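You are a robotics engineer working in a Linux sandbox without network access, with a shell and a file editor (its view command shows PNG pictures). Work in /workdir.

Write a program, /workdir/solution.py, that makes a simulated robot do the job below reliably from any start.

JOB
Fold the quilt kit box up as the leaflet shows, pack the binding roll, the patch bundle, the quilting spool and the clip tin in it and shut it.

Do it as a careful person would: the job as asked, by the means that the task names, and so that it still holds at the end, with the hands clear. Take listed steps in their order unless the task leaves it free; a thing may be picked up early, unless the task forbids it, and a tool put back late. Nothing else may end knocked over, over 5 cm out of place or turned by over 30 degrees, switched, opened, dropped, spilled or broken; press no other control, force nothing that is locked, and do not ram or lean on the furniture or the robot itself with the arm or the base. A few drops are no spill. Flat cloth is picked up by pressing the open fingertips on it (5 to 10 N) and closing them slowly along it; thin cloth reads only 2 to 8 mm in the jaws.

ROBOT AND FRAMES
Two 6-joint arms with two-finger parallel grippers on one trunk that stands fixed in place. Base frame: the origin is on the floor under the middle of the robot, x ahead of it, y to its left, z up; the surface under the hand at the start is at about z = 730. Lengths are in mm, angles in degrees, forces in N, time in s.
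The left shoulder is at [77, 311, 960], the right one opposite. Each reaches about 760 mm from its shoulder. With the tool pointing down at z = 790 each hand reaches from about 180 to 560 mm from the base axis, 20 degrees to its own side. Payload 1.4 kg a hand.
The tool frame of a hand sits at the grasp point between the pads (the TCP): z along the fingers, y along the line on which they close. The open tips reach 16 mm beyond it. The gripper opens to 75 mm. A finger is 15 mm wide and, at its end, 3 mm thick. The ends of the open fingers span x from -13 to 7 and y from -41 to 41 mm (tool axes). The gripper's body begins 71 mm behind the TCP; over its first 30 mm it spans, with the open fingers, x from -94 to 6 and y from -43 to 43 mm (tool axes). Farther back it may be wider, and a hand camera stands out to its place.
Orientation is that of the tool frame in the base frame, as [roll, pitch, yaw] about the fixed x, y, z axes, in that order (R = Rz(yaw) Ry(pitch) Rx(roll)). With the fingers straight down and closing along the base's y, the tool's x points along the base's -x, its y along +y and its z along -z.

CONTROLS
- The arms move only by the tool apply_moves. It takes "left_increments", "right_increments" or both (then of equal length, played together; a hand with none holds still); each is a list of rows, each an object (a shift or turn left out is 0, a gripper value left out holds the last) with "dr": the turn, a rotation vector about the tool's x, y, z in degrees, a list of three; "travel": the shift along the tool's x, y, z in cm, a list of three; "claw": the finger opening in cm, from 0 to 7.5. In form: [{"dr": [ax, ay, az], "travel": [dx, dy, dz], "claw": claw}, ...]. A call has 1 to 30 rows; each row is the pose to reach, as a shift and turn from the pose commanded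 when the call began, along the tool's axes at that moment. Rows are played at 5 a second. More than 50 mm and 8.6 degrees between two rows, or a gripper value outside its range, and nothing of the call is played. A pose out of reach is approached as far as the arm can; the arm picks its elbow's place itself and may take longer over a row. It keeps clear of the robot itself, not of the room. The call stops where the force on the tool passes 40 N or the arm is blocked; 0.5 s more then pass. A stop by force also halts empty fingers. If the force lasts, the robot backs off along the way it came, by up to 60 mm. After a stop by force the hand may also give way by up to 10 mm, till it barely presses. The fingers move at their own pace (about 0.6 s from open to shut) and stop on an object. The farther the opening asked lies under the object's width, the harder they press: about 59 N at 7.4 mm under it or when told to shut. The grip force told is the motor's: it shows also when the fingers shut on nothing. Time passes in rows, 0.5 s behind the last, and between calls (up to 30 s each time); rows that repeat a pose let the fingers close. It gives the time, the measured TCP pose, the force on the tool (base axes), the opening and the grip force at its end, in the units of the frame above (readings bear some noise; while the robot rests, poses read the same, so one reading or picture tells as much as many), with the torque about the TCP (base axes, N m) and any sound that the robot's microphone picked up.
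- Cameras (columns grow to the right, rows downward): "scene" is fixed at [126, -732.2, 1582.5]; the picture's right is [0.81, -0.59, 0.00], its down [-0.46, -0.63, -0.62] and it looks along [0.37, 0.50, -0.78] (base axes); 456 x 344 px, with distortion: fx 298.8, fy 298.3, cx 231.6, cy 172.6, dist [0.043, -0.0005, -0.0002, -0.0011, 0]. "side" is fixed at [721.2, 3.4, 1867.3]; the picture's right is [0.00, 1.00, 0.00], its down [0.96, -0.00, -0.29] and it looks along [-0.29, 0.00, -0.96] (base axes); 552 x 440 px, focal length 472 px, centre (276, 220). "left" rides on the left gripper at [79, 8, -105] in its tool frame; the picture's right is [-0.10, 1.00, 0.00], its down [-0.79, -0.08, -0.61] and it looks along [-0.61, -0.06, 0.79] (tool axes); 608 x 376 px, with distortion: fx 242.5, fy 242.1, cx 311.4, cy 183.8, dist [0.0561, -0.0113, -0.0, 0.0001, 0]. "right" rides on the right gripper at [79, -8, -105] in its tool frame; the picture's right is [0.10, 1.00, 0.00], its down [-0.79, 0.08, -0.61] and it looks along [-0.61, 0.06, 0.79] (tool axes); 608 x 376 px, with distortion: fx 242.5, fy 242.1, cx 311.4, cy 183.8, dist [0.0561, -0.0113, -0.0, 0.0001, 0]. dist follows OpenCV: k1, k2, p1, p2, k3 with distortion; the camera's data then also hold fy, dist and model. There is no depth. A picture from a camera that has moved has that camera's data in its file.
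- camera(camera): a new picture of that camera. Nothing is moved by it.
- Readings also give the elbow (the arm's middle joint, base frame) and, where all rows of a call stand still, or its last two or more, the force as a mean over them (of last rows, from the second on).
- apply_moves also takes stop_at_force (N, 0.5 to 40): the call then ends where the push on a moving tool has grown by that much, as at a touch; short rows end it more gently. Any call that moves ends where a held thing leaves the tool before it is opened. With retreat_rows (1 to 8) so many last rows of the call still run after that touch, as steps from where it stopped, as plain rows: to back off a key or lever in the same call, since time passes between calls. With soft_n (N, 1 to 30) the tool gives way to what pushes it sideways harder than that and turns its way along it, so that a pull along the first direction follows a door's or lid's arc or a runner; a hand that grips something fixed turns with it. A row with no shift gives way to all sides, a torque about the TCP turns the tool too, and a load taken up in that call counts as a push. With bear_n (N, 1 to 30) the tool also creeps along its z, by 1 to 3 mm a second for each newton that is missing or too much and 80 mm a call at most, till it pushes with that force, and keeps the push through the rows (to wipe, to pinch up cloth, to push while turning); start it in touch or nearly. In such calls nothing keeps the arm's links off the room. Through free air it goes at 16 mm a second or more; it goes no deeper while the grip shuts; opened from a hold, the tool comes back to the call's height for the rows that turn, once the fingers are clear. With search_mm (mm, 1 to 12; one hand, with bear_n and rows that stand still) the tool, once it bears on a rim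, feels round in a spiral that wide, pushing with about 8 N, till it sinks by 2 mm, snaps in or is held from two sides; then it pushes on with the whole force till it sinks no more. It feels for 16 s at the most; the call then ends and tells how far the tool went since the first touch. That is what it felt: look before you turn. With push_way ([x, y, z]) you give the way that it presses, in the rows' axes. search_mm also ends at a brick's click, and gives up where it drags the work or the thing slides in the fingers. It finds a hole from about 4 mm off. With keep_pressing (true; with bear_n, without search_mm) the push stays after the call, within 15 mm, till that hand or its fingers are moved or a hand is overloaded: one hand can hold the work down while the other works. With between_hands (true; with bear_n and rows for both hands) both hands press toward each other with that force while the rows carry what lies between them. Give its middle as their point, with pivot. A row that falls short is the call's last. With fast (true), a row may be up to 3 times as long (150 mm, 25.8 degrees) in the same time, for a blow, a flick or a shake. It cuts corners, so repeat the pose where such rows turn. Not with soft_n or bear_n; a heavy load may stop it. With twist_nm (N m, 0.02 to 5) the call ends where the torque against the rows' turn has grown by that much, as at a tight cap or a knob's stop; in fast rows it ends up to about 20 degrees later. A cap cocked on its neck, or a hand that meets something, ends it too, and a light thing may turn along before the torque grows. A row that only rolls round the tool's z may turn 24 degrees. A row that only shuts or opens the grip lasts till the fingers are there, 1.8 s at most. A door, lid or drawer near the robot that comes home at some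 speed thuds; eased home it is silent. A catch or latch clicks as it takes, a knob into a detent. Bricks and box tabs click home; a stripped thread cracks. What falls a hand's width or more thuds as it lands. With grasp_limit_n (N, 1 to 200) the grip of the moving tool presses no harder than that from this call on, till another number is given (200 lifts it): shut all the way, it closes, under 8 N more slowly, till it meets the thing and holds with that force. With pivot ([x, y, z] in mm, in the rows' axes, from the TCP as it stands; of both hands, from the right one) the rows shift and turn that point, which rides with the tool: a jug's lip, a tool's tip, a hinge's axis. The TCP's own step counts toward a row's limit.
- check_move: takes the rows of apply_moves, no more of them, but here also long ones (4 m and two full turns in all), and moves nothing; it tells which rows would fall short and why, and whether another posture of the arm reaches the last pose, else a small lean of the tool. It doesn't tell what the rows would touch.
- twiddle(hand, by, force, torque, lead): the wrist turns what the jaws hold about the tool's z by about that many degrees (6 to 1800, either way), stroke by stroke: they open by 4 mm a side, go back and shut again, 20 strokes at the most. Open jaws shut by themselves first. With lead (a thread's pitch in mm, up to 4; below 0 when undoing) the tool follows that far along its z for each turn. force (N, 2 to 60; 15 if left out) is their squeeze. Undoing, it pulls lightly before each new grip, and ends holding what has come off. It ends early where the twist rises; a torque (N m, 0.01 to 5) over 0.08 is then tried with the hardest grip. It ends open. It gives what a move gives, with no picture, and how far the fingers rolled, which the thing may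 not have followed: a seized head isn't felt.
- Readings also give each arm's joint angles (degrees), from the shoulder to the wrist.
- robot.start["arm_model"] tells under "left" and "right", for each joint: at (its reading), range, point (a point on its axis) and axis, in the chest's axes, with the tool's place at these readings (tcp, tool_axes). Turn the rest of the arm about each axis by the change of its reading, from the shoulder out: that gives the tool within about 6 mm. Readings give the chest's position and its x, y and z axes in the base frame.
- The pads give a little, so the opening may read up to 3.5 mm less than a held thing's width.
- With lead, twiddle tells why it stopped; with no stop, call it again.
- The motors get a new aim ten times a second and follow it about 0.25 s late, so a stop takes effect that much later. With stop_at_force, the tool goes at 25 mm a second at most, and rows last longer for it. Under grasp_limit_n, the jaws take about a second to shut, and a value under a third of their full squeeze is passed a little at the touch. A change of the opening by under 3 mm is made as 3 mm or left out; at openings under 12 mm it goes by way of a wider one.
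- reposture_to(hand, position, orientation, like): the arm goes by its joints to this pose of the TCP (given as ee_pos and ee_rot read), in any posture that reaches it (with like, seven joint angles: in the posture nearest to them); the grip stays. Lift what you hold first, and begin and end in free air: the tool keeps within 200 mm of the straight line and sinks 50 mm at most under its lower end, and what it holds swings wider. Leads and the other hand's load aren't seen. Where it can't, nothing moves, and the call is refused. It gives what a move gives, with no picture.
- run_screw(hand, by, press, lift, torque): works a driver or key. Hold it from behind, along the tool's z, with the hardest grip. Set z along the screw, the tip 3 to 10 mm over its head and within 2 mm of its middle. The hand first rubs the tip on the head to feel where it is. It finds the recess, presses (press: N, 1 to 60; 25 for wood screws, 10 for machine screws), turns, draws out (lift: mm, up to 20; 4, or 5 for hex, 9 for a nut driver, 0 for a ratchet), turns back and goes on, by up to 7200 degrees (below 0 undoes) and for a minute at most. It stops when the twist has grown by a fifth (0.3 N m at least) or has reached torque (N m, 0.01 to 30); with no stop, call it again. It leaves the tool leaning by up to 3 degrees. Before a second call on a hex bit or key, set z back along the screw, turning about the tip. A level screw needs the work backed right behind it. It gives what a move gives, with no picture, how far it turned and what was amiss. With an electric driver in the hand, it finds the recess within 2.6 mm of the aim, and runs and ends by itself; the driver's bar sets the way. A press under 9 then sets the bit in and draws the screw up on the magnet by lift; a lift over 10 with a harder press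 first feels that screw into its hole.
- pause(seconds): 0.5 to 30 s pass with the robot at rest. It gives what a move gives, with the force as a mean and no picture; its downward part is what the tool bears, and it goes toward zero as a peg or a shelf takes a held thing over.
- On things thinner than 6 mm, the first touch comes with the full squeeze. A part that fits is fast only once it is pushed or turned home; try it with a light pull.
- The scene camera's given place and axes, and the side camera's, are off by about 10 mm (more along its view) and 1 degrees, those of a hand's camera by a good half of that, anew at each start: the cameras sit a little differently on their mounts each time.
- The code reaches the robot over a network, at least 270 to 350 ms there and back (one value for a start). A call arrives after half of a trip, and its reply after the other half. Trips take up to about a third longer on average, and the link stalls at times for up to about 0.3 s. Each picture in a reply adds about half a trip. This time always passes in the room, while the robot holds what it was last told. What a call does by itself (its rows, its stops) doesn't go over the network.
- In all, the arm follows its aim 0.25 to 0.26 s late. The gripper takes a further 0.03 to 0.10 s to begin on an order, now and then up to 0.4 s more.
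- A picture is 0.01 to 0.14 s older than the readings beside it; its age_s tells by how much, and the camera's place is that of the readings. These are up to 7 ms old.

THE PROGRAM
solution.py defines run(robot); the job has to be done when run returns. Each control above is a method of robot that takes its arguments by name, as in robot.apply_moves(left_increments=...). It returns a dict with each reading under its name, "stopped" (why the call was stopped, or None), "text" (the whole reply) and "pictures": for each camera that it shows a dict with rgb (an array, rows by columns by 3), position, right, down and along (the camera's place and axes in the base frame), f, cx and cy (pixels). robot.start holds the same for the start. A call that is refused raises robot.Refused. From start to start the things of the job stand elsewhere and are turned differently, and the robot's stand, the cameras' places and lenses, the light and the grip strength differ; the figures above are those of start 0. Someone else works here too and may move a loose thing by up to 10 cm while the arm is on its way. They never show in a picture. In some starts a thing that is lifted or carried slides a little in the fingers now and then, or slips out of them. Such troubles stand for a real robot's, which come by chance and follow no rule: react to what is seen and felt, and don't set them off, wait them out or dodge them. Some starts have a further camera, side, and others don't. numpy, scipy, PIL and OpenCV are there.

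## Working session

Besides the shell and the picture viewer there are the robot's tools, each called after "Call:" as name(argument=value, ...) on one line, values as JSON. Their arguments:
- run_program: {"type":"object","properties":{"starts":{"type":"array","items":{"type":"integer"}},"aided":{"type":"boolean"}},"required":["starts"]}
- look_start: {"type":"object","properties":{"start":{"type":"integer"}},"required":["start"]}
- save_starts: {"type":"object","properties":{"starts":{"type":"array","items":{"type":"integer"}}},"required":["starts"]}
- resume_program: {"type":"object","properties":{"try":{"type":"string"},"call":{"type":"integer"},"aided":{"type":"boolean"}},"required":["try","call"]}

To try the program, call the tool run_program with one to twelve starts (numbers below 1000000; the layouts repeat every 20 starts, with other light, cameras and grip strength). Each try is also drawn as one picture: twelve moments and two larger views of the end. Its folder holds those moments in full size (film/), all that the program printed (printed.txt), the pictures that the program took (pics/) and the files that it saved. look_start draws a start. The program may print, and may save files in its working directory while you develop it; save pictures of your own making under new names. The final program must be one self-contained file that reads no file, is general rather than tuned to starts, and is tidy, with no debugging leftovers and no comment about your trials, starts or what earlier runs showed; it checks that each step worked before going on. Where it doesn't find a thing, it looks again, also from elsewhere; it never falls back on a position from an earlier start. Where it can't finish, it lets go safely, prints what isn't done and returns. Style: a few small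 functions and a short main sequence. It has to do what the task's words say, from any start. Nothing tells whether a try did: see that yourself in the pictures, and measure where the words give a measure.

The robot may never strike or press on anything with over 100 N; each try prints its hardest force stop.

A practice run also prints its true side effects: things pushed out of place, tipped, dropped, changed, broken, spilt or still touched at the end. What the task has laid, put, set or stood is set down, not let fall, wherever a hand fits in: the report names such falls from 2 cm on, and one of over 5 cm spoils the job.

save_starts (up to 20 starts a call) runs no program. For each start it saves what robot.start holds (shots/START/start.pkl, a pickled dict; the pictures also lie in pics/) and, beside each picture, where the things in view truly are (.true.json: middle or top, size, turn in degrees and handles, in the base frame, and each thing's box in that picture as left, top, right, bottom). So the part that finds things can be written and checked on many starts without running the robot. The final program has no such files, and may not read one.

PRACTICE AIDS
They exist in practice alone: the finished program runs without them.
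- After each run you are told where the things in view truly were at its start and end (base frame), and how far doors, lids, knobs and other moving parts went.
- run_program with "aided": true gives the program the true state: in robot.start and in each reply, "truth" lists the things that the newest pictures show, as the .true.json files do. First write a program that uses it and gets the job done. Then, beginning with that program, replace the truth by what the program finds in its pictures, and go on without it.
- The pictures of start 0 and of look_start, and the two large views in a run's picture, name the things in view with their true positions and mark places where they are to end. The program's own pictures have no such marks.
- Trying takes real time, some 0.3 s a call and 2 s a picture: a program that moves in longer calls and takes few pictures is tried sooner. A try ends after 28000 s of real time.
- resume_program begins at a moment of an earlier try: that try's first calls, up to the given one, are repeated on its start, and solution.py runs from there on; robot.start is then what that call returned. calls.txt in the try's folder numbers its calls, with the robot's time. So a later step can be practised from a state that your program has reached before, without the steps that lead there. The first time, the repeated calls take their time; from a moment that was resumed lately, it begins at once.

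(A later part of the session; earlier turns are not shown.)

```bash
cd /workdir && cat src/c_box.py src/c_eye.py src/c_world.py
```

```text
# The blank lying flat, y toward its front wall: each panel's parent, a point of its crease, its outward way.
CARD = 3.0
CREASES = {'front': ('base', 84.2 * Y, Y), 'top': ('front', 134.2 * Y, Y), 'inner': ('top', 140.9 * Y, Y),
           'back': ('base', -84.2 * Y, -Y), 'lid': ('back', -134.3 * Y, -Y), 'tuck': ('lid', -291.5 * Y, -Y)}
SHAPES = {'base': [(93.5, -84.2), (93.5, 84.2)], 'front': [(94, 84.2), (94, 134.2)],
          'top': [(91.3, 134.2), (91.3, 140.9)], 'inner': [(90.9, 140.9), (87.7, 187.8)],
          'back': [(93.5, -134.3), (93.5, -84.2)], 'lid': [(88.9, -291.5), (88.9, -134.3)],
          'tuck': [(73.2, -334.5), (85.2, -291.5)]}
SHAPES = {name: A(half + [(-x, y) for x, y in half[::-1]]) for name, half in SHAPES.items()}
for mark, sign in (('-', -1), ('+', 1)):
    CREASES['side' + mark] = ('base', 93.5 * sign * X, sign * X)
    CREASES['front ear' + mark] = ('side' + mark, A([118 * sign, 80.8, 0]), Y)
    CREASES['back ear' + mark] = ('side' + mark, A([118 * sign, -80.8, 0]), -Y)
    CREASES['wing' + mark] = ('lid', A([88.9 * sign, -230, 0]), sign * X)
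    for name, shape in {'side': [(93.5, -80.8), (144, -80.8), (144, 80.8), (93.5, 80.8)],
                        'front ear': [(96.7, 80.8), (142.5, 80.8), (142, 120), (131.7, 139.5), (96.7, 139.5)],
                        'back ear': [(96.7, -140.3), (132.3, -140.3), (142, -120.8), (142.5, -80.8), (96.7, -80.8)],
                        'wing': [(88.9, -288.7), (131.5, -272.5), (131.5, -187.7), (115, -159.7), (103, -148),
                                 (88.9, -142)]}.items():
        SHAPES[name + mark] = A(shape)[::sign] * [sign, 1]


def rim(shape, gap=7):
    """Points along a panel's outline, each with the outline's direction."""
    points = []
    for a, b in zip(shape, np.roll(shape, -1, 0)):
        n = int(norm(b - a) / gap)
        points += [[*(a + (b - a) * (i + 0.5) / n), 0, *((b - a) / norm(b - a)), 0] for i in range(n)]
    return A(points)


RIMS = {name: rim(shape) for name, shape in SHAPES.items()}
RIMS['inner'][:, 1] += 3.5 * (RIMS['inner'][:, 1] > 187) * (abs(abs(RIMS['inner'][:, 0]) - 51.5) < 16.5)


class Box:
    """Place of the box and the angles of its creases."""

    def __init__(self, centre, yaw, angles=np.zeros(len(CREASES))):
        self.centre, self.yaw, self.angle = A([centre[0], centre[1], TABLE]), yaw, dict(zip(CREASES, angles))

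    def way(self, v):
        return rot(self.yaw * Z) @ v

    def __call__(self, x, y, z):
        return self.centre + self.way([x, y, z])

    def frames(self, **angles):
        """For each panel, the rotation and shift that take the flat blank's middle plane into the room."""
        frames = {'base': (rot(self.yaw * Z), self.centre + CARD / 2 * Z)}
        for name, (parent, point, out) in CREASES.items():
            (R, p), fold = frames[parent], rot(A([out[1], -out[0], 0]) * angles.get(name, self.angle[name]))
            frames[name] = R @ fold, p + R @ (point - fold @ point)
        return frames

    def rims(self, eye):
        """The panels' outlines as an eye sees them, and steps along them that keep the card on the left."""
        points, steps = [], []
        for name, (R, p) in self.frames().items():
            face = np.sign((eye - p) @ R[:, 2])
            middle, step = p + RIMS[name][:, :3] @ R.T, RIMS[name][:, 3:] @ R.T
            cut_shows = (((eye - middle) * np.cross(step, R[:, 2])).sum(1) > 0) * np.clip((middle[:, 2] - TABLE - 4) / 16, 0, 1)
            points.append(middle + np.outer(0.5 - cut_shows, face * CARD * R[:, 2]))
            steps.append(face * step)
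        return np.vstack(points), np.vstack(steps)

    def covers(self, eye, points):
        """Which lines of sight from an eye through these points meet a panel."""
        met = np.zeros(len(points), bool)
        for name, (R, p) in self.frames().items():
            e, rays, shape = (eye - p) @ R, (points - eye) @ R, SHAPES[name]
            k = (np.sign(e[2]) * CARD / 2 - e[2]) / (rays[:, 2] + 1e-9)
            d, edge = (e + k[:, None] * rays)[:, None, :2] - shape, np.roll(shape, -1, 0) - shape
            met |= (edge[:, 0] * d[..., 1] > edge[:, 1] * d[..., 0]).all(1) & (k > 0)
        return met


class Picture:
    """A hand camera's picture without distortion or colour cast, and how that camera is said to sit on its tool."""

    def __init__(self, data, p, R):
        self.focal, self.middle = A([data['f'], data.get('fy', data['f'])]), A([data['cx'], data['cy']]) - 0.5
        K = np.c_[np.diag([*self.focal, 1])[:, :2], [*self.middle, 1]]
        self.rgb = cv2.undistort(np.asarray(data['rgb'], np.uint8), K, A(data.get('dist', [0.0] * 5))).astype('f4')
        gripper = self.rgb[315:355, 230:390].mean((0, 1))
        self.rgb *= gripper.mean() / gripper
        self.axes = Rotation.from_matrix(R.T @ np.c_[data['right'], data['down'], data['along']]).as_matrix()
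        self.lens = (A(data['position']) - p) @ R

    def pixels(self, points, eye, axes):
        v = (points - eye) @ axes
        return v[..., :2] / np.maximum(v[..., 2:], 1) * self.focal + self.middle

    def colours(self, pixels):
        return cv2.remap(self.rgb, pixels.astype('f4'), None, cv2.INTER_LINEAR)

    def kinds(self, pixels):
        """1 where pixels show card, -1 where they show the table."""
        r, g, b = np.moveaxis(self.colours(pixels), -1, 0)
        return 1 * ((abs(g - r) < 0.1 * r) & (b > 0.8 * r) & (r > 80)) - ((g > 1.16 * r) & (g > 1.04 * b) & (g > 20))

    def edges(self, pixels, normals, reach):
        """How far along its normal from each pixel the card ends, and whether it does within reach."""
        s = np.arange(-reach - 4, reach + 4.1, 0.5)
        line = self.colours(pixels[:, None] + normals[:, None] * s[:, None])
        red, inner, outer, s = line[..., 0], line[:, :-16], line[:, 16:], s[8:-8]
        drop = red[:, 6:-10] - red[:, 10:-6]
        fits = (abs(inner[..., 1] / (inner[..., 0] + 1) - 1) < 0.12) & (inner[..., 2] > 0.78 * inner[..., 0])
        fits &= (drop > 0.2 * inner[..., 0]) & (inner[..., 0] > 60) & (outer[..., 1] > 0)
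        if reach > 3:
            fits &= (outer[..., 1] * inner[..., 0] > 1.15 * outer[..., 0] * inner[..., 1])
        score = drop * fits * (1 - 0.4 * abs(s) / reach)
        best, rows = score.argmax(1), np.arange(len(pixels))
        near = np.clip(best[:, None] + np.arange(-3, 4), 0, len(s) - 1)
        weight = drop[rows[:, None], near].clip(0.01) ** 2
        return (weight * s[near]).sum(1) / weight.sum(1), (score[rows, best] > 0) & (abs(s[best]) < reach)

    def outline(self, box, eye, axes, gap):
        """The box's rim points with no card just beyond them: their numbers, pixels and outward normals."""
        points, steps = box.rims(eye)
        pixels = self.pixels(points, eye, axes)
        along = self.pixels(points + steps, eye, axes) - pixels
        normals = along[:, ::-1] * [-1, 1] / (norm(along)[:, None] + 1e-9)
        free = ((points - eye) @ axes[:, 2] > 40) & (abs(pixels - self.middle) < self.middle).all(1)
        free &= ~box.covers(eye, points + normals @ axes[:, :2].T * gap)
        return np.flatnonzero(free), pixels[free], normals[free]

    def agreement(self, box, eye, axes):
        """How many outline points the picture bears out, and how many it denies."""
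        _, pixels, normals = self.outline(box, eye, axes, 8)
        if not len(pixels):
            return 0, 0
        inside, outside = self.kinds(pixels[:, None] + normals[:, None] * A([[-3], [3]])).T
        return ((inside > 0) & (outside < 0)).sum(), (inside < 0).sum()

    def search(self, box, eye, axes, turns):
        """The place and turn, out of all on the table, at which the box's outline covers most card."""
        corner, cell = box.centre[:2] - 520, 4
        grid = np.dstack([*np.mgrid[:260, :260] * cell + corner[:, None, None], np.full((260, 260), TABLE + CARD)])
        seen = self.kinds(self.pixels(grid, eye, axes)).astype('f4')
        best = -np.inf, None
        for turn in turns:
            shape = np.zeros((200, 200), 'u1')
            for name, (R, p) in Box(box.centre, box.yaw + turn, list(box.angle.values())).frames().items():
                points = p + np.c_[SHAPES[name], SHAPES[name][:, 0] * 0] @ R.T
                points += (points - eye) * (points[:, 2:] - TABLE - CARD) / (eye[2] - points[:, 2:])
                cv2.fillPoly(shape, [np.round((points - box.centre)[:, 1::-1] / cell + 100).astype('i4')], 1)
            wide = cv2.dilate(shape, np.ones((9, 9), 'u1'))
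            band = wide - cv2.erode(shape, np.ones((9, 9), 'u1'))
            score = cv2.matchTemplate(np.pad(seen, 25), (2.0 * shape - 1).astype('f4') * band, cv2.TM_CCORR)
            at = A(np.unravel_index(score.argmax(), score.shape))
            best = max(best, (score.max(), [*(corner + (at + 75) * cell), box.yaw + turn]))
        return best[1]

    def fingertip(self, pixel):
        """The end of the dark finger that points up near a pixel, where it shows against the card."""
        u, v = np.round(pixel).astype(int)
        red = self.rgb[v - 45:v + 45, u - 40:u + 41, 0]
        finger = np.percentile(red[-8:], 10)
        count, labels, stats, _ = cv2.connectedComponentsWithStats((red < 1.45 * finger + 8).astype('u1'), connectivity=4)
        label = np.bincount(labels[-1], minlength=count + 1)[1:].argmax() + 1
        top = stats[min(label, count - 1), cv2.CC_STAT_TOP]
        columns = np.flatnonzero(labels[top] == label)
        if not (6 < top < 75 and 0 < len(columns) < 7 and 8 < columns.mean() < 72):
            return None
        left = int(columns.mean()) - 7
        patch = red[top - 5:top + 6, left:left + 16]
        ground = np.median(patch[:3])
        if patch[:3].min() < max(0.85 * ground, 2.2 * finger) or patch[:, [0, -1]].min() < 0.75 * ground:
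            return None
        dark = ((ground - patch) / (ground - finger)).clip(0, 1)
        dark[dark < 0.15] = 0
        middle = dark[4:9].sum(0) @ np.arange(16) / dark[4:9].sum()
        height = dark[:, int(middle):int(middle) + 2].max(1).sum()
        return A([u - 40 + left + middle, v - 45 + top + 5.5 - height])

    def fingertips(self, opening):
        """The ends of the wide open fingers in the tool's frame, each with its pixel."""
        ends = [A([5.6, way * 39.6, 16]) for way in (-1, 1) if opening > 74.4]
        pairs = [(end, self.fingertip(self.pixels(end, self.lens, self.axes))) for end in ends]
        return [pair for pair in pairs if pair[1] is not None]


ARM_DOUBT = A([0.6, 0.8, 0.6, 2.2, 1.5, 2.5, 8, 4, 4, 0.2, 0.5, 5, 4, 7, 0.4, 0.4, 0.4])
SHAKE = A([0.7, 0.7, 0.7, 0.12, 0.12, 0.12])
PARTS = {'right': slice(17, 34), 'left': slice(34, 51)}


class World:
    """One running estimate of the box's place, its creases' angles and the errors of both arms and their cameras."""

    def __init__(self, robot):
        self.robot, self.right, self.left = robot, Arm(robot, 'right'), Arm(robot, 'left')
        self.x = np.r_[420.0, -190, -12, np.zeros(48)]
        self.P = np.diag(np.r_[100, 100, 30, np.full(14, 0.1), ARM_DOUBT, ARM_DOUBT] ** 2)

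    @property
    def box(self):
        return Box(self.x[:2], self.x[2], self.x[3:17])

    def expect(self, crease, angle, doubt=10):
        i = 3 + list(CREASES).index(crease)
        self.x[i], self.P[i], self.P[:, i] = angle, 0, 0
        self.P[i, i] = doubt ** 2

    def loosen(self, mm=8, to=None):
        """Allow for the box having slid, or having been led to a new place."""
        self.P[:3, :3] += np.diag([mm, mm, mm / 4]) ** 2
        if to:
            self.x[:3] = *to.centre[:2], to.yaw

    def camera(self, arm, picture, x):
        error = x[PARTS[arm.side]]
        eye, R = arm.pose(picture.lens + error[11:14], error)
        shake = x[51:] if len(x) > 51 else np.zeros(6)
        return eye + shake[:3], rot(shake[3:]) @ R @ rot(error[14:]) @ picture.axes

    def fit(self, arm, picture, start, P, reaches):
        """The estimate that best joins what was known with the edges and fingertips in a picture."""
        prior, tips = np.r_[start, np.zeros(6)], picture.fingertips(arm.opening)
        x, known = prior, np.linalg.inv(block_diag(P, np.diag(SHAKE ** 2)))
        for reach in reaches:
            eye, axes = self.camera(arm, picture, x)
            index, pixels, normals = picture.outline(Box(x[:2], x[2], x[3:17]), eye, axes, 8 if reach > 3 else 1.5)
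            if len(index) < 20:
                return None
            shift, found = picture.edges(pixels, normals, reach)
            index, edges, normals = index[found], (pixels + shift[:, None] * normals)[found], normals[found]

            def misses(x):
                mount = x[PARTS[arm.side]][11:]
                points = Box(x[:2], x[2], x[3:17]).rims(eye)[0][index]
                off = picture.pixels(points, *self.camera(arm, picture, x)) - edges
                ends = [picture.pixels(p, picture.lens + mount[:3], rot(mount[3:]) @ picture.axes) - uv for p, uv in tips]
                return np.concatenate([(off * normals).sum(1), *ends])

            miss, J, scale = misses(x), np.zeros((len(edges) + 2 * len(tips), 57)), max(reach / 4, 0.8)
            for i in np.r_[:17, PARTS[arm.side], 51:57]:
                J[:, i] = (misses(x + 0.01 * np.eye(57)[i]) - miss) / 0.01
            step, weight = np.zeros(57), np.full(len(miss), 0.3 / scale ** 2)
            for _ in range(6):
                information = known + J.T * weight @ J
                step = np.linalg.solve(information, known @ (prior - x) - J.T * weight @ miss)
                weight = 1 / (scale ** 2 + (miss + J @ step) ** 2)
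            x = x + step
        borne, denied = picture.agreement(Box(x[:2], x[2], x[3:17]), *self.camera(arm, picture, x))
        return x[:51], np.linalg.inv(information)[:51, :51], borne, denied

    def look(self, arm, wide=False):
        """Bring the estimate up to date with a picture from a hand. False where it doesn't show the box."""
        picture = arm.picture()
        for anew in (False, True)[wide:]:
            x, P = self.x.copy(), self.P.copy()
            if anew:
                x[:3] = picture.search(self.box, *self.camera(arm, picture, x), range(-48, 49, 4))
                P[:3, :3] += np.diag([40, 40, 10]) ** 2
            result = self.fit(arm, picture, x, P, (36, 20, 10, 5, 3, 3))
            seen(self, arm, picture, result)
            if result and result[2] >= (30 if anew else 14) and result[3] < 0.2 * result[2]:
                self.x, self.P = result[:2]
                self.right.error, self.left.error = self.x[PARTS['right']], self.x[PARTS['left']]
                return True
        return False
```

```bash
cd /workdir && cat src/d_fold.py src/e_walls.py
```

```text
WIDTH = {'side': 50.5, 'wing': 42.6, 'tuck': 43, 'inner': 46.9}


class Failed(Exception):
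    """A step that could not be done."""


class Crease:
    """Tool poses about a crease that lies on the table: one finger inside it, the other beyond its flap."""

    def __init__(self, box, flap, along, hand):
        _, point, out = CREASES[flap]
        self.out, self.hand = box.way(out), hand
        self.axis = np.cross(self.out, Z)
        self.point = box(*point) + CARD * Z + along * self.axis
        self.width = WIDTH[flap.strip('+-')]

    def axes(self, roll):
        y = self.hand * self.out
        return rot(self.axis * roll) @ np.c_[np.cross(Z, y), y, -Z]

    def inner_tip(self, opening):
        return TIP - self.hand * opening / 2 * Y

    def outer_tip(self, opening):
        return TIP + self.hand * opening / 2 * Y

    def spot(self, angle, r):
        """A point on the flap's outer face when it stands at an angle."""
        return self.point - CARD / 2 * Z + rot(self.axis * angle) @ (r * self.out - CARD / 2 * Z)

    def most_roll(self, arm, p, at, most):
        return next((roll for roll in range(most, 10, -2) if arm.solve(p, self.axes(roll), at)[1] > 3), 10)


def travel(arm, p, R, over=90, at=TIP, **options):
    """Go up, across and to the place above a point."""
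    p0, R0 = arm.aim(at)
    up = max(TABLE + over - p0[2], 0) * Z
    arm.move((p0 + up, R0), (A([p[0], p[1], max(TABLE + over, p[2])]), R), at=at, step=45, turn=7.5,
             free=True, **options)


def park(arm):
    travel(arm, A([260, -430 * SIGN[arm.side], 930]), tool(0), 170)


def survey(world, arm, views, wide=False):
    """Look at the box from several sides, which also shows how the arm and its camera are off."""
    good = 0
    for place, R in views:
        p = world.box(*place)
        p[0] = np.clip(p[0], 290, 440)
        travel(arm, p, R, 110, claw=75)
        good += world.look(arm, wide and not good)
    if good < 2:
        raise Failed('the box is not to be seen')


def aim_at(world, arm, flap, along, hand):
    """Hover over a crease with open fingers, and look till the box is found where the hand expects it."""
    for _ in range(4):
        c = Crease(world.box, flap, along, hand)
        travel(arm, c.point, c.axes(-3), 70, c.inner_tip(c.width + 11), claw=c.width + 11, grasp_limit_n=200)
        world.loosen()
        if not world.look(arm):
            find_again(world, arm)
        elif norm(Crease(world.box, flap, along, hand).point - c.point) < 20:
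            return Crease(world.box, flap, along, hand)
    raise Failed('the box does not stay in sight')


def find_again(world, arm):
    for place in ((-110, 0, 200), (-60, -90 * SIGN[arm.side], 200)):
        travel(arm, world.box(*place), tool(0), claw=75)
        if world.look(arm, True):
            return
    raise Failed('the box is not to be seen')


def pinch(arm, c, force):
    """Press one fingertip on a flap's root and close the other on its edge."""
    wide, root = c.width + 11, c.point - 4 * c.out
    arm.move((root + 8 * Z, c.axes(-3)), at=c.inner_tip(wide), step=20, free=True)
    arm.settle()
    arm.move((root, c.axes(-3)), (root, c.axes(-3), -18 * Z), at=c.inner_tip(wide), step=3)
    arm.move((root, c.axes(-3), -18 * Z - 2 * c.out), at=c.inner_tip(c.width), claw=c.width - 24, hold=6,
             grasp_limit_n=force)
    state(arm, 'pinch', c.inner_tip(arm.opening))


def tip_up(arm, c, most):
    """Roll the hand about the pinched flap's root, and let the flap go."""
    wide, root, push = c.width + 11, c.point - 4 * c.out, arm.push
    for roll in np.linspace(0, c.most_roll(arm, root, c.inner_tip(arm.opening), most), 4)[1:]:
        if arm.squeeze < 2 or not arm.move((root, c.axes(roll), push), at=c.inner_tip(arm.opening), turn=3, hold=0):
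            break
    state(arm, f'roll {roll:.0f}', c.inner_tip(arm.opening))
    arm.move((root, arm.aim()[1], push / 3, wide), (root + 10 * Z, c.axes(0), 0, wide), at=c.inner_tip, hold=0,
             grasp_limit_n=200)


def clamp(arm, c, angle, force=60):
    """Shut on a half raised flap, rising so that its edge stays put on the pad."""
    deep, root = c.width * sin(angle) - 5, c.point - 2 * c.out + 4 * Z
    wide = c.width * cos(angle) + 17
    arm.move((root + 8 * Z, c.axes(0), 0, wide), at=c.inner_tip, step=20, free=True)
    arm.settle()
    arm.move((root, c.axes(0), 0, wide), (root, c.axes(0), 0, wide - 15),
             *[(root + (c.width * sin(a) - deep - 4) * Z, c.axes(0), -1 * Z, deep * cos(a) / sin(a))
               for a in np.linspace(angle + 6, 90, 8)], at=c.inner_tip, hold=4, grasp_limit_n=force)
    state(arm, f'clamp {angle:.0f}')
    return 1 < arm.opening < 6


def overbend(arm, c):
    """Bend a flap held by its faces so far that it springs back to about upright."""
    hinge = c.point - CARD / 2 * Z
    depth = (arm.pose()[0] - hinge)[2]
    at = TIP + depth * Z
    arm.move((hinge + Z, c.axes(0)), at=at, step=15, turn=3)
    state(arm, 'dragged', at)
    roll = c.most_roll(arm, hinge, at, 54)
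    arm.move((hinge, c.axes(15), -3 * Z), (hinge, c.axes(roll), -4 * Z), at=at, turn=4)
    state(arm, f'bend {roll}', at)
    arm.move((c.spot(100, depth), c.axes(10), -1 * Z, 12), (c.spot(80, depth), c.axes(0), 0, 26),
             (c.spot(80, depth) + 45 * Z, c.axes(0), 0, 26), at=c.outer_tip, hold=0)
    state(arm, 'done')


def lift_flap(world, arm, flap, along, hand, goal):
    """Tip a flap up stroke by stroke till it rests at an angle. Leaves the hand above it."""
    for _ in range(8):
        c = aim_at(world, arm, flap, along, hand)
        angle = world.box.angle[flap]
        if angle > goal:
            return c
        pinch(arm, c, 14 if angle > 3 else 11)
        tip_up(arm, c, 48 if angle > 5 else 28)
        world.expect(flap, angle + 12)
    raise Failed(f'the {flap} does not come up')


def grip_flap(world, arm, flap, along, hand, force=60):
    """Take a flap by its faces, which stands it upright."""
    for _ in range(3):
        c = lift_flap(world, arm, flap, along, hand, 36)
        if clamp(arm, c, world.box.angle[flap], force):
            return
        world.expect(flap, 35)
    raise Failed(f'the {flap} could not be gripped')


def raise_flap(world, arm, flap, along, hand, goal=None):
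    grip_flap(world, arm, flap, along, hand)
    world.loosen(to=goal)
    overbend(arm, Crease(world.box, flap, along, hand))
    world.expect(flap, 78)


def raise_tuck(world, arm):
    """Bend the tuck no farther than upright, so that it keeps the spring that holds the lid shut."""
    grip_flap(world, arm, 'tuck', 20, -1)
    arm.grip(60)
    let_go(arm, 50)
    world.expect('tuck', 46, 2)


def score(world, arm, flap, along, hand, most):
    """Press one fingertip down well inside a raised flap and lead the other over it, so that it is creased flat."""
    c = Crease(world.box, flap, along, hand)
    inside, r = c.width + 3.5, 0.72 * c.width
    travel(arm, c.point - inside * c.out, c.axes(3), 80, c.inner_tip(75), claw=75, grasp_limit_n=200)
    world.loosen()
    world.look(arm)
    c = Crease(world.box, flap, along, hand)
    root = c.point - inside * c.out

    def stop(out, up, force=22):
        return root, c.axes(atan(up, inside + out)), -force * Z, np.hypot(up, inside + out)

    arm.move((root + 8 * Z, c.axes(3)), at=c.inner_tip(75), step=20, free=True)
    arm.settle()
    arm.move((root, c.axes(3)), (root, c.axes(3), -20 * Z), at=c.inner_tip(75), step=4)
    state(arm, 'root', c.inner_tip(75))
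    arm.move(stop(4, 6), stop(3, r / 2), stop(3, r), at=c.inner_tip, turn=4)
    for a in (105, 125, 140, 155, most):
        arm.move(stop(r * cos(a), r * sin(a)), at=c.inner_tip, turn=4)
        state(arm, f'score {a}', c.inner_tip(arm.opening))
    arm.move(*[stop(r * cos(a), r * sin(a), 18) for a in (150, 120, 90, 75)], at=c.inner_tip, hold=0)
    arm.move((root + 5 * Z, c.axes(25), 0, 75), (root + 65 * Z, c.axes(15), 0, 75), at=c.inner_tip)
    state(arm, 'scored')
    world.expect(flap, 0.6 * (most - 13), 6)


def slant(arm, points, toward, least, yaw=None):
    """Tool axes with the tip swung toward a heading, by as little as it takes to reach all the points."""
    yaw = toward - 90 * SIGN[arm.side] if yaw is None else yaw
    tilt = next((t for t in range(least, 50, 3) if min(arm.solve(p, tool(yaw, t, toward))[1] for p in points) > 12), 50)
    print('slant', tilt)
    return tool(yaw, tilt, toward)


def hold(arm, p, R, push=-16 * Z, opening=0):
    """Press on the card with a fingertip."""
    at = TIP + opening / 2 * Y
    travel(arm, p, R, at=at, claw=opening, grasp_limit_n=30)
    arm.move((p + 7 * Z, R), at=at, step=25, free=True)
    arm.settle(1.5)
    arm.move((p, R), (p, R, -3 * Z), (p, R, push), at=at, step=4)
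    state(arm, 'hold', at)
    if norm(arm.pose(at)[0] - p) > 11:
        raise Failed('the box gives way under the finger')


def let_go(arm, up=90):
    p, R = arm.aim()
    arm.move((p, R), (p + up * Z, R), hold=0)


def fold_ear(world, arm, ear, most, toward, least, yaw=None):
    """Sweep an ear round with the shut fingers, rising so that it does not scrape on the floor of the box."""
    box, (side, point, out) = world.box, CREASES[ear]
    end, hand, middle = out[1], np.sign(point[0]), 97
    stops = [(box(hand * (middle + 42), end * 120, 16), 0), (box(hand * (middle + 15), end * 126, 16), 0)]
    for a in range(0, most + 1, 15):
        r = 46 - min(a, 120) / 25
        stops.append((box(hand * (middle - r * sin(a)), end * (82 + r * cos(a)), np.interp(a, [0, 60, 75, 120], [16, 25, 25, 15])),
                      box.way([-hand * cos(a), -end * sin(a), 0]) * min(a / 60 + 0.3, 1.5)))
    R = slant(arm, [p for p, _ in stops], toward, least, yaw)
    travel(arm, stops[0][0], R, claw=0, grasp_limit_n=30)
    arm.move((stops[0][0], R), step=20, free=True)
    arm.settle(2)
    for i in range(1, len(stops), 2):
        arm.move(*[(p, R, push) for p, push in stops[i:i + 2]], hold=0)
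        state(arm, ear)
    away = box(hand * 52, end * 118, 16)
    arm.move((box(hand * 56, end * 62, 15), R), (box(hand * 52, end * 90, 15), R), (away, R), (away + 65 * Z, R))
    state(arm, 'up')
    world.expect(ear, 0.58 * (most - 13))


def straddle(arm, box, hand):
    """Press one finger on the floor of the box, and hold a side upright with the other."""
    p, R = box(hand * 42, -45, CARD), rot(box.way(20 * X)) @ tool(box.yaw + 90)
    at = lambda opening: TIP + hand * opening / 2 * Y
    travel(arm, p, R, 80, at(75), claw=75, grasp_limit_n=200)
    arm.move((p + 7 * Z, R), at=at, step=25, free=True)
    arm.settle(2)
    arm.move((p, R), (p, R, -20 * Z), at=at, step=4)
    arm.move((p, R, -20 * Z, 56), at=at)
    state(arm, 'straddle', at(arm.opening))


def release(arm, hand):
    at = lambda opening: TIP + hand * opening / 2 * Y
    p, R = arm.aim(at(arm.opening))
    arm.move((p, R, arm.push, 72), (p, R, 0, 72), (p + 75 * Z, R, 0, 72), at=at, hold=0)


def squeeze(arm, hand, opening):
    at = lambda opening: TIP + hand * opening / 2 * Y
    arm.move((*arm.aim(at(arm.opening)), arm.push, opening), at=at)


def lead(arm, box, x, R, path, at):
    """Push along a path across the front wall: rows of y, z, the change of the load, and the opening."""
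    for y, z, more_y, more_z, opening in path:
        arm.bear(box(x, y, z), R, opening, at=at, more=box.way([0, more_y, more_z]), most=16, hold=0, step=12)
        print('  want', (y, z), 'push', arm.push, end=' ')
        state(arm, '', at(arm.opening))


def roll_front(world):
    """Push the front wall up and the inner wall over it."""
    arm, box, x = world.left, world.box, -60
    R, at = tool(10, 35, -75), lambda opening: TIP - 2 * Y
    edge = 141 + 47 * cos(box.angle['inner'])
    travel(arm, box(x, edge + 8, 8), R, claw=0, grasp_limit_n=60)
    arm.move((box(x, edge + 8, 8), R), at=at, step=20, free=True)
    arm.settle()
    state(arm, 'start', at(0))
    squeeze(world.right, 1, 74)
    lead(arm, box, x, R, [(edge - 9, 8, -1, 0.5, 0), (166, 17, -1.5, 0.5, 0), (160, 27, -0.5, 0, 0), (149, 42, 0, -0.5, 0),
                          (131, 58, 0, -0.5, 0), (110, 70, 1, -1.2, 0)], at)
    squeeze(world.right, 1, 55)
    lead(arm, box, x, tool(45, 35, -75), [(86, 74, 0.3, -1.3, 0), (68, 69, 0, -1.5, 0), (62, 62, 0.5, -2.5, 0), (60, 53, 1.5, -2, 0), (61, 46, 1.5, -1, 0), (63, 41, 1, 0, 0)], at)


def take_over(world):
    """Put the right hand's fingers astride the rolled wall, so that the left hand can leave it."""
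    arm, box, x = world.right, world.box, 24
    R, at = rot(box.way(12 * Y)) @ tool(box.yaw, 16, box.yaw + 90), lambda opening: TIP + opening / 2 * Y
    release(arm, 1)
    travel(arm, box(x, 55, 90), R, at=at(47), claw=47, grasp_limit_n=200)
    arm.move((box(x, 93, 85), R), (box(x, 93, 70), R), at=at, free=True)
    arm.settle()
    state(arm, 'over', at(47))
    lead(arm, box, x, R, [(93, 54, 0, -2, 47), (92, 42, 0, -1, 44), (90, 37, 0, 0, 40)], at)
    p, Q = world.left.pose()
    world.left.move((p + 8 * Z, Q), (p + A([0, 10, 35]), Q), (p + A([0, 60, 65]), Q), (p + A([20, 170, 100]), Q))
    state(world.left, 'left up')


def pinch_wall(arm, R):
    """Pinch the inner wall at its foot and let go while bearing down, which draws its tabs into their slots."""
    p = arm.pose()[0]
    p[2] = TABLE + 8
    arm.move((p, R, 0, 22), step=15)
    arm.move((p, R, 0, 3), hold=3)
    state(arm, 'pinched')
    p = arm.pose()[0]
    arm.move((p, R, -18 * Z))
    arm.move((p, R, -18 * Z, 16))
    state(arm, 'drawn')
    arm.move((p, R, 0, 22), (p + 70 * Z, R, 0, 22))
    return A([p[0], p[1], TABLE + 54])


def lock_front(world):
    """Close the rolled wall, and press it down till its tabs click."""
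    arm, box = world.right, world.box
    R, at, clicks = tool(box.yaw), lambda opening: TIP + opening / 2 * Y, arm.clicks
    take_over(world)
    lead(arm, box, 24, R, [(86, 22, 0, 0, 33), (86, 18, 0, 0, 27), (86, 16, 0, 1, 20), (86, 15, 0, 1, 13)], at)
    arm.move((arm.pose(at(arm.opening))[0], R, 0, 3), at=at, hold=3)
    state(arm, 'shut')
    arm.move((arm.pose()[0], R, -4 * Z, 22))
    for _ in range(4):
        ridge = pinch_wall(arm, R)
        hold(arm, ridge - box.way([20, 2, 0]), tool(box.yaw + 75), -22 * Z)
        let_go(arm, 30)
        if arm.clicks > clicks:
            return
        travel(arm, ridge, R, claw=26, grasp_limit_n=200)
        arm.move((ridge - 20 * Z, R))
    raise Failed('the front wall does not lock')
```

```bash
cd /workdir && cat src/f_lid.py src/g_pack.py src/x_dev.py
```

```text
def take_wall(arm, box, x, lean):
    """Grip the doubled front wall by its faces."""
    p, R = box(x, 81, 22), tool(box.yaw, lean)
    travel(arm, p, R, claw=40, grasp_limit_n=200)
    arm.move((p, R), free=True)
    arm.settle()
    arm.move((p, R, 0, 14), (p, R, 0, 0), hold=4, grasp_limit_n=40)
    state(arm, 'wall')


def leave_wall(arm):
    arm.move((*arm.pose(), 0, 44))
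    let_go(arm, 70)


def shift_box(world, goal):
    """Draw the box by its front wall to where the left hand reaches into it."""
    arm = world.right
    take_wall(arm, world.box, 0, 0)
    arm.move((goal(0, 81, 22), tool(goal.yaw)), step=12, turn=2)
    arm.settle(2)
    world.loosen(to=goal)
    state(arm, 'shifted')
    leave_wall(arm)


def flatten_ear(world, hand):
    """Squeeze a back ear against its side wall, so that it springs back no farther than the back wall's crease."""
    arm, box = world.right, world.box
    R, at = rot(box.way(20 * X)) @ tool(box.yaw + 90), lambda opening: TIP - hand * opening / 2 * Y
    travel(arm, box(hand * 110, -122, 24), R, at=at(55), claw=55, grasp_limit_n=200)
    arm.move((box(hand * 110, -122, 24), R), at=at, free=True)
    arm.settle()
    for x, y, opening in ((110, -90, 55), (109, -68, 50), (100, -58, 32), (96, -54, 18), (95, -54, 9)):
        arm.move((box(hand * x, y, 24), R, 0, opening), at=at, step=12)
        state(arm, 'ear', at(arm.opening))
    arm.move(*[(box(hand * x, y, z), R, 0, 48) for x, y, z in ((106, -62, 24), (108, -100, 40), (108, -110, 80))], at=at)
    state(arm, 'ear', at(arm.opening))
    world.expect('back ear' + '-+'[hand > 0], 90)


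def raise_lid(world):
    """Swing the back wall and the lid upright by a wing, which turns between the pads."""
    arm, at = world.right, TIP - 8 * Z
    aim_at(world, arm, 'wing+', -5, -1)
    box = world.box

    def pose(angle, r=28):
        R, p = box.frames(back=angle, lid=0, **{'wing+': 91})['wing+']
        return p + R @ [88.9 + r, -225, 0], rot(box.way((20 - 0.5 * angle) * X)) @ tool(box.yaw + 90)

    arm.move(pose(0), at=at, claw=30, free=True)
    arm.settle()
    arm.grip(0, 15)
    state(arm, 'wing', at)
    for angle in range(8, 100, 11):
        arm.bear(*pose(angle), at=at, most=4, hold=0)
        state(arm, f'lid {angle}', at)
    for angle in (75, 55, 40):
        arm.move(pose(angle), at=at, hold=0)
        state(arm, f'lid {angle}', at)
    arm.grip(70)
    arm.move(pose(40, r=90), at=at)
    state(arm, 'off')
    world.expect('back', 35)
    world.expect('lid', 0, 10)


def on_lid(box, angle):
    """Place and axes of a fingertip behind the lid when that has swung by an angle."""
    R, p = box.frames(back=min(angle, 89), lid=max(angle - 89, 0))['lid']
    lean = np.interp(angle, [30, 80, 115, 135], [8, 35, 35, 25])
    slope = max(angle, 110 - lean)
    return p + R @ [0, -293, -CARD / 2] + box.way([0, 35 * cos(slope), -35 * sin(slope)]), tool(box.yaw, lean, box.yaw + 90)


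def on_tuck(box, back, rise, bend):
    """A point on the tuck's outer face, by how far the lid is pushed back, how it rises and how the tuck is bent."""
    y = -84.2 - back + 157.2 * cos(rise) + 28 * cos(bend - rise) + CARD / 2 * sin(bend - rise)
    return box(0, y, 51.6 + 157.2 * sin(rise) - 28 * sin(bend - rise) + CARD / 2 * cos(bend - rise))


def swing_lid(arm, box):
    """Push the lid over from behind till its wings are inside the walls."""
    start = box.angle['back'] + box.angle['lid']
    p, R = on_lid(box, start)
    travel(arm, p - box.way(30 * Y), R, 210, claw=0, grasp_limit_n=30)
    arm.move((p - box.way(30 * Y), R), free=True)
    for angle in [*np.linspace(start, 125, 7), 134, 142, 150]:
        short = arm.bear(*on_lid(box, angle), most=6, hold=0)
        state(arm, f'shut {angle:.0f} {short} {arm.push}')
        if norm(short) > 18:
            raise Failed('the lid is stuck')


def back_up(arm, box):
    """Stand the open fingers on the table behind the box."""
    p, R = box(0, -107, 3), tool(box.yaw + 90, 30)
    arm.move((arm.pose()[0] + box.way([0, -25, 25]), arm.aim()[1]), (box(0, -135, 110), R), claw=70)
    arm.move((box(0, -125, 15), R), (p + 6 * Z, R), free=True)
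    arm.settle(1.5)
    arm.move((p, R), (p, R, -14 * Z), step=4)
    state(arm, 'back')


def shut_lid(world):
    """Push the lid over, lead its tuck in behind the front wall and press it down."""
    left, right = world.left, world.right
    travel(left, world.box(-20, 130, 110), tool(world.box.yaw - 20, 40, world.box.yaw - 85), claw=75, grasp_limit_n=200)
    world.loosen(3)
    world.look(left)
    box = world.box
    R = tool(box.yaw, 48, box.yaw - 90)
    hold(left, box(0, 80, 54), R, box.way([0, -3, -16]))
    swing_lid(right, box)
    mark(world, 'over')
    left.move(left.aim(), (box(0, 125, 85), R), (box(0, 115, 140), R), (on_tuck(box, 1, 35, 46), R))
    left.move((on_tuck(box, 1, 30, 46), R), (on_tuck(box, 2, 25, 54), R, -1.3 * Z), step=8)
    state(left, 'on tuck')
    back_up(right, box)
    mark(world, 'back')
    for back, rise, bend, more in ((4, 24, 66, 2), (6, 23, 80, 2), (6, 22, 93, 2), (6, 21, 103, 0.5), (6, 17, 103, 0), (6, 13, 101, 0)):
        short = left.bear(on_tuck(box, back, rise, bend), R, more=box.way(-more * Y), step=8)
        state(left, f'tuck {rise} {bend} {short} {left.push}')
    mark(world, 'in')
    left.move((box(0, 90, 64), R), (box(0, 90, 105), R), (box(0, 56, 100), R))
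    state(left, 'off')
    for z in (85, 75, 65, 54, 53):
        short = left.bear(box(0, 56, z), R, more=-1.5 * Z, step=8)
        state(left, f'press {short} {left.push}')
    let_go(left, 60)
    right.move(right.aim(), (box(0, -135, 30), right.aim()[1]), (box(0, -150, 120), right.aim()[1]))


LEAN = 29
SPOTS = {'spool': (-37, 34), 'roll': (37, 29), 'bundle': (37, -33), 'tin': (-37, -28)}
LOOKOUTS = [((420, 300, 940), -90, 20), ((420, 170, 940), -90, 20), ((420, 420, 930), -75, 20),
            ((390, 150, 930), -10, 25), ((330, 30, 920), -60, 20)]


def view(world, arm):
    picture = arm.picture()
    scene = Scene(picture, *world.camera(arm, picture, world.x))
    things = {name: found for name in SIZES for found in [scene.find(name)] if found}
    shown(things)
    return scene, things


def spot_things(world, wanted):
    """Look from one place after another till the wanted things have been seen well. Gives all that were seen."""
    best = {}
    for place, yaw, tilt in LOOKOUTS:
        travel(world.left, A(place), tool(yaw, tilt), 110, claw=75, grasp_limit_n=200)
        for name, found in view(world, world.left)[1].items():
            best[name] = min(found, best.get(name, found), key=lambda pair: pair[1])
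        if all(name in best and best[name][1] < 4 for name in wanted):
            break
    return {name: thing for name, (thing, _) in best.items()}


def grip_point(thing):
    """The point between the fingers that is to lie in the middle of a thing."""
    return TIP - (thing.height / 2 - 7) / cos(LEAN) * Z


def choose_grip(arm, thing, others):
    """Tool axes that reach a thing with the fingers clear of the others."""
    middle, options = thing.foot + thing.height / 2 * Z, []
    step = {'bundle': 90, 'tin': 180}.get(thing.name, 15)
    for yaw in (thing.yaw + np.arange(90, 450, step) + 180) % 360 - 180:
        R = tool(yaw, LEAN)
        room = min(arm.solve(middle - back * R[:, 2], R)[1] for back in (0, 70))
        fingers = A([middle + x * heading(yaw) + y * (thing.width / 2 + 12) * R[:, 1] for x in (-18, 10) for y in (-1, 1)])
        clear = min([20] + [norm((other.outline()[:, None] - fingers)[..., :2]).min() for other in others])
        camera = (middle + R @ [79, 0, -190])[0]
        options.append((2 * min(room - 12, 0) + min(camera - 170, 0) + clear - abs(yaw + 60) / 30, yaw))
    return tool(max(options)[1], LEAN)


def pick(world, name, things):
    """Hover till a thing is seen where the hand expects it, and take it. Gives the thing if it is held."""
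    arm = world.left
    for _ in range(4):
        thing = things[name]
        R, at = choose_grip(arm, thing, [other for other in things.values() if other is not thing]), grip_point(thing)
        travel(arm, thing.foot + thing.height / 2 * Z - 70 * R[:, 2], R, 75, claw=75, grasp_limit_n=200)
        seen = view(world, arm)[1]
        things.update({key: found for key, (found, miss) in seen.items() if miss < 3 or key == name})
        if name not in seen:
            return None
        if norm(things[name].foot - thing.foot) < 15:
            break
    thing = things[name]
    R = choose_grip(arm, thing, [other for other in things.values() if other is not thing]) if name in ('bundle', 'tin') else R
    middle, wide = thing.foot + thing.height / 2 * Z, min(thing.width + 22, 73)
    arm.move((middle - 36 * R[:, 2], R), at=at, claw=wide, free=True)
    arm.settle(1.5)
    arm.move((middle, R), at=at, step=12)
    state(arm, 'down', at)
    arm.grip(0, 16)
    state(arm, 'gripped', at)
    arm.move((middle + 25 * Z, R), at=at, step=12)
    return thing if holds(arm, thing) else None


def holds(arm, thing):
    return thing.width - 12 < arm.opening < thing.width + 9


def put(world, thing):
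    """Set a held thing down on its spot in the box."""
    arm, box, at = world.left, world.box, grip_point(thing)
    R, middle = tool(box.yaw - 90, LEAN), box(*SPOTS[thing.name], CARD + thing.height / 2)
    travel(arm, middle, R, 66 + thing.height / 2, at)
    if not holds(arm, thing):
        return
    arm.move((middle + 9 * Z, R), at=at, step=20, free=True)
    arm.settle(1.5)
    arm.move((middle, R), (middle, R, -2 * Z), at=at, step=4)
    state(arm, 'set', at)
    arm.grip(thing.width + 14)
    let_go(arm, 80)


def packed(world):
    """The names of the things that are seen inside the box."""
    box = world.box
    travel(world.left, box(-45, 135, 185), tool(box.yaw - 60, 20), 110, claw=75, grasp_limit_n=200)
    seen = view(world, world.left)[1]
    return {name for name, (thing, _) in seen.items() if (abs((thing.foot - box.centre) @ rot(box.yaw * Z))[:2] < 78).all()}


def pack(world):
    done = set()
    for _ in range(4):
        left = [name for name in SPOTS if name not in done]
        things = spot_things(world, left)
        for name in left:
            thing = name in things and pick(world, name, things)
            if thing:
                put(world, things.pop(name))
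        done = packed(world)
        if len(done) == len(SPOTS):
            return
    raise Failed('not in the box: ' + ', '.join(name for name in SPOTS if name not in done))


import pickle,base64
np.set_printoptions(precision=1,suppress=True,linewidth=170)
LOG=[];TRUTH={}
NAMES={'front wall':'front','wall top':'top','inner wall':'inner','back wall':'back','lid':'lid','lid flap':'tuck'}
for a_,b_ in (('right','-'),('left','+')): NAMES.update({a_+' side':'side'+b_,a_+' front ear':'front ear'+b_,a_+' back ear':'back ear'+b_,a_+' lid wing':'wing'+b_})
def take(o):
    for t in o.get('truth') or []: TRUTH[NAMES.get(t['name'][14:],t['name']) if t['name'].startswith('quilt kit box') else t['name']]=dict(t,time=o.get('clock',0))
def note(arm,cmd):
    o=arm.reply;take(o);LOG.append(dict(side=arm.side,cmd=cmd,goal=arm.goal,o={k:v for k,v in o.items() if k!='pictures'}))
    ex=[l[:150] for l in o['text'].split('\n') if not l.startswith(('clock','left_','right_','chest','left joints','right joints','stops so far'))]
    if ex: print('!',CALLS[0],arm.side,ex)
def true_box():
    t=TRUTH['quilt kit box'];b=Box(t['centre'],t['yaw']%360-180);ys=[b.yaw]
    for k in CREASES:
        if k in TRUTH:
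            e=TRUTH[k];b.angle[k]=e['now']
            if e['time']==t['time'] and k in('side+','side-','front','back','top','inner','lid','tuck'): ys.append((atan(e['axis'][1],e['axis'][0])-b.yaw+45)%90-45+b.yaw)
    b.yaw=np.mean(ys);return b
SAID={}
def angles():
    ch=[k for k in CREASES if k in TRUTH and abs(TRUTH[k]['now']-SAID.get(k,0))>1.5]
    for k in ch: SAID[k]=TRUTH[k]['now']
    return ' '.join(f"{k}={SAID[k]:.0f}" for k in ch)
W=[None];CALLS=[0];DRIFT=[None]
def drift():
    if 'quilt kit box' not in TRUTH: return ''
    b=true_box();return A([*(b.centre[:2]-W[0].x[:2]),b.yaw-W[0].x[2]])-(0 if DRIFT[0] is None else DRIFT[0])
def state(arm,msg='',at=TIP):
    b=W[0].box;Q=rot(-b.yaw*Z)
    print(CALLS[0],msg,arm.side[0],Q@(arm.pose(at)[0]-b.centre),'F',(Q@arm.reply[arm.side+'_force']).round(),'w',arm.opening,'g',round(arm.squeeze),angles(),'d',drift(),TRUTH.get('quilt kit box',{}).get('tilt') or '')
def overlay(w,arm,pic,x,name):
    im=cv2.resize(pic.rgb.clip(0,255).astype('u1')[...,::-1],None,fx=2,fy=2,interpolation=cv2.INTER_CUBIC);e,a=w.camera(arm,pic,x)
    for u,v in pic.outline(Box(x[:2],x[2],x[3:17]),e,a,1.5)[1]: cv2.circle(im,(int(2*u+1),int(2*v+1)),2,(0,0,255),-1)
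    cv2.imwrite(name,im)
def seen(w,arm,pic,r):
    if r is None: print(CALLS[0],'look',arm.side[0],'none');overlay(w,arm,pic,w.x,f'v{CALLS[0]:03d}.jpg');return
    overlay(w,arm,pic,r[0],f'v{CALLS[0]:03d}.jpg')
    off=' '.join(f"{k}={a:.0f}({TRUTH[k]['now']:.0f})" for k,a in zip(CREASES,r[0][3:17]) if k in TRUTH and abs(a-TRUTH[k]['now'])>3)
    old=w.x;w.x=r[0];d=drift();w.x=old
    print(CALLS[0],'look',arm.side[0],int(r[2]),int(r[3]),r[0][:3],'moved',r[0][:3]-old[:3],'d',d,off)
def zero():
    if 'quilt kit box' in TRUTH: DRIFT[0]=None;DRIFT[0]=drift()
def mark(w,name):
    print('MARK',name,CALLS[0]);pickle.dump(dict(x=w.x,P=w.P,g=(w.right.gain,w.left.gain),call=CALLS[0],drift=DRIFT[0],extra=getattr(w,'extra',None),arms=[(a.cmd,a.goal,a.lead,a.push) for a in (w.right,w.left)]),open(f'ck_{name}.pkl','wb'))
def load(w,blob):
    d=pickle.loads(base64.b64decode(blob));w.x,w.P=d['x'],d['P'];w.right.gain,w.left.gain=d['g'];CALLS[0]+=d['call'];DRIFT[0]=d['drift'];w.extra=d.get('extra')
    w.right.error,w.left.error=w.x[17:34],w.x[34:51]
    for a,v in zip((w.right,w.left),d.get('arms',[])): a.cmd,a.goal,a.lead,a.push=v
class Counting:
    def __init__(s,r): s.r=r;s.start=r.start;s.Refused=r.Refused
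    def __getattr__(s,k):
        def f(**kw):
            CALLS[0]+=1;o=getattr(s.r,k)(**kw);take(o);return o
        return f
def run(robot):
    import sys
    out=sys.stdout;sys.stdout=open('out.txt','w');take(robot.start)
    try:
        keep=Arm.restart
        if BLOB and 'arms' in pickle.loads(base64.b64decode(BLOB)): Arm.restart=lambda s:None
        W[0]=w=World(Counting(robot));Arm.restart=keep
        if BLOB: load(w,BLOB)
        main(w)
    except Failed as e: print('FAILED',e);print('FAILED',e,file=out)
    finally: pickle.dump(LOG,open('log.pkl','wb'));sys.stdout.close();sys.stdout=out
def watch(w,n=2,s=5):
    for i in range(n):
        w.robot.pause(seconds=s);w.robot.camera(camera='scene');print('  watch',[TRUTH[k]['now'] for k in('back','lid','tuck','wing-','wing+') if k in TRUTH],w.right.clicks)
LONG={'spool':'quilting spool','roll':'binding roll','bundle':'patch bundle','tin':'clip tin'}
def shown(things):
    o=[]
    for k,(t,m) in things.items():
        T=TRUTH.get(LONG[k]);ref=A([*T['centre'][:2],T['foot_top_z'][0]]) if T else 0
        o.append(f"{k[0]}{(t.foot-ref).round().astype(int).tolist()} {m:.1f}".replace(', ',','))
    print(CALLS[0],'view',' '.join(o))
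def where(w):
    b=true_box();print({k:(((A(TRUTH[n]['centre'])-b.centre)@rot(b.yaw*Z)).round().tolist(),TRUTH[n]['yaw'],TRUTH[n]['tilt']) for k,n in LONG.items() if n in TRUTH})
```

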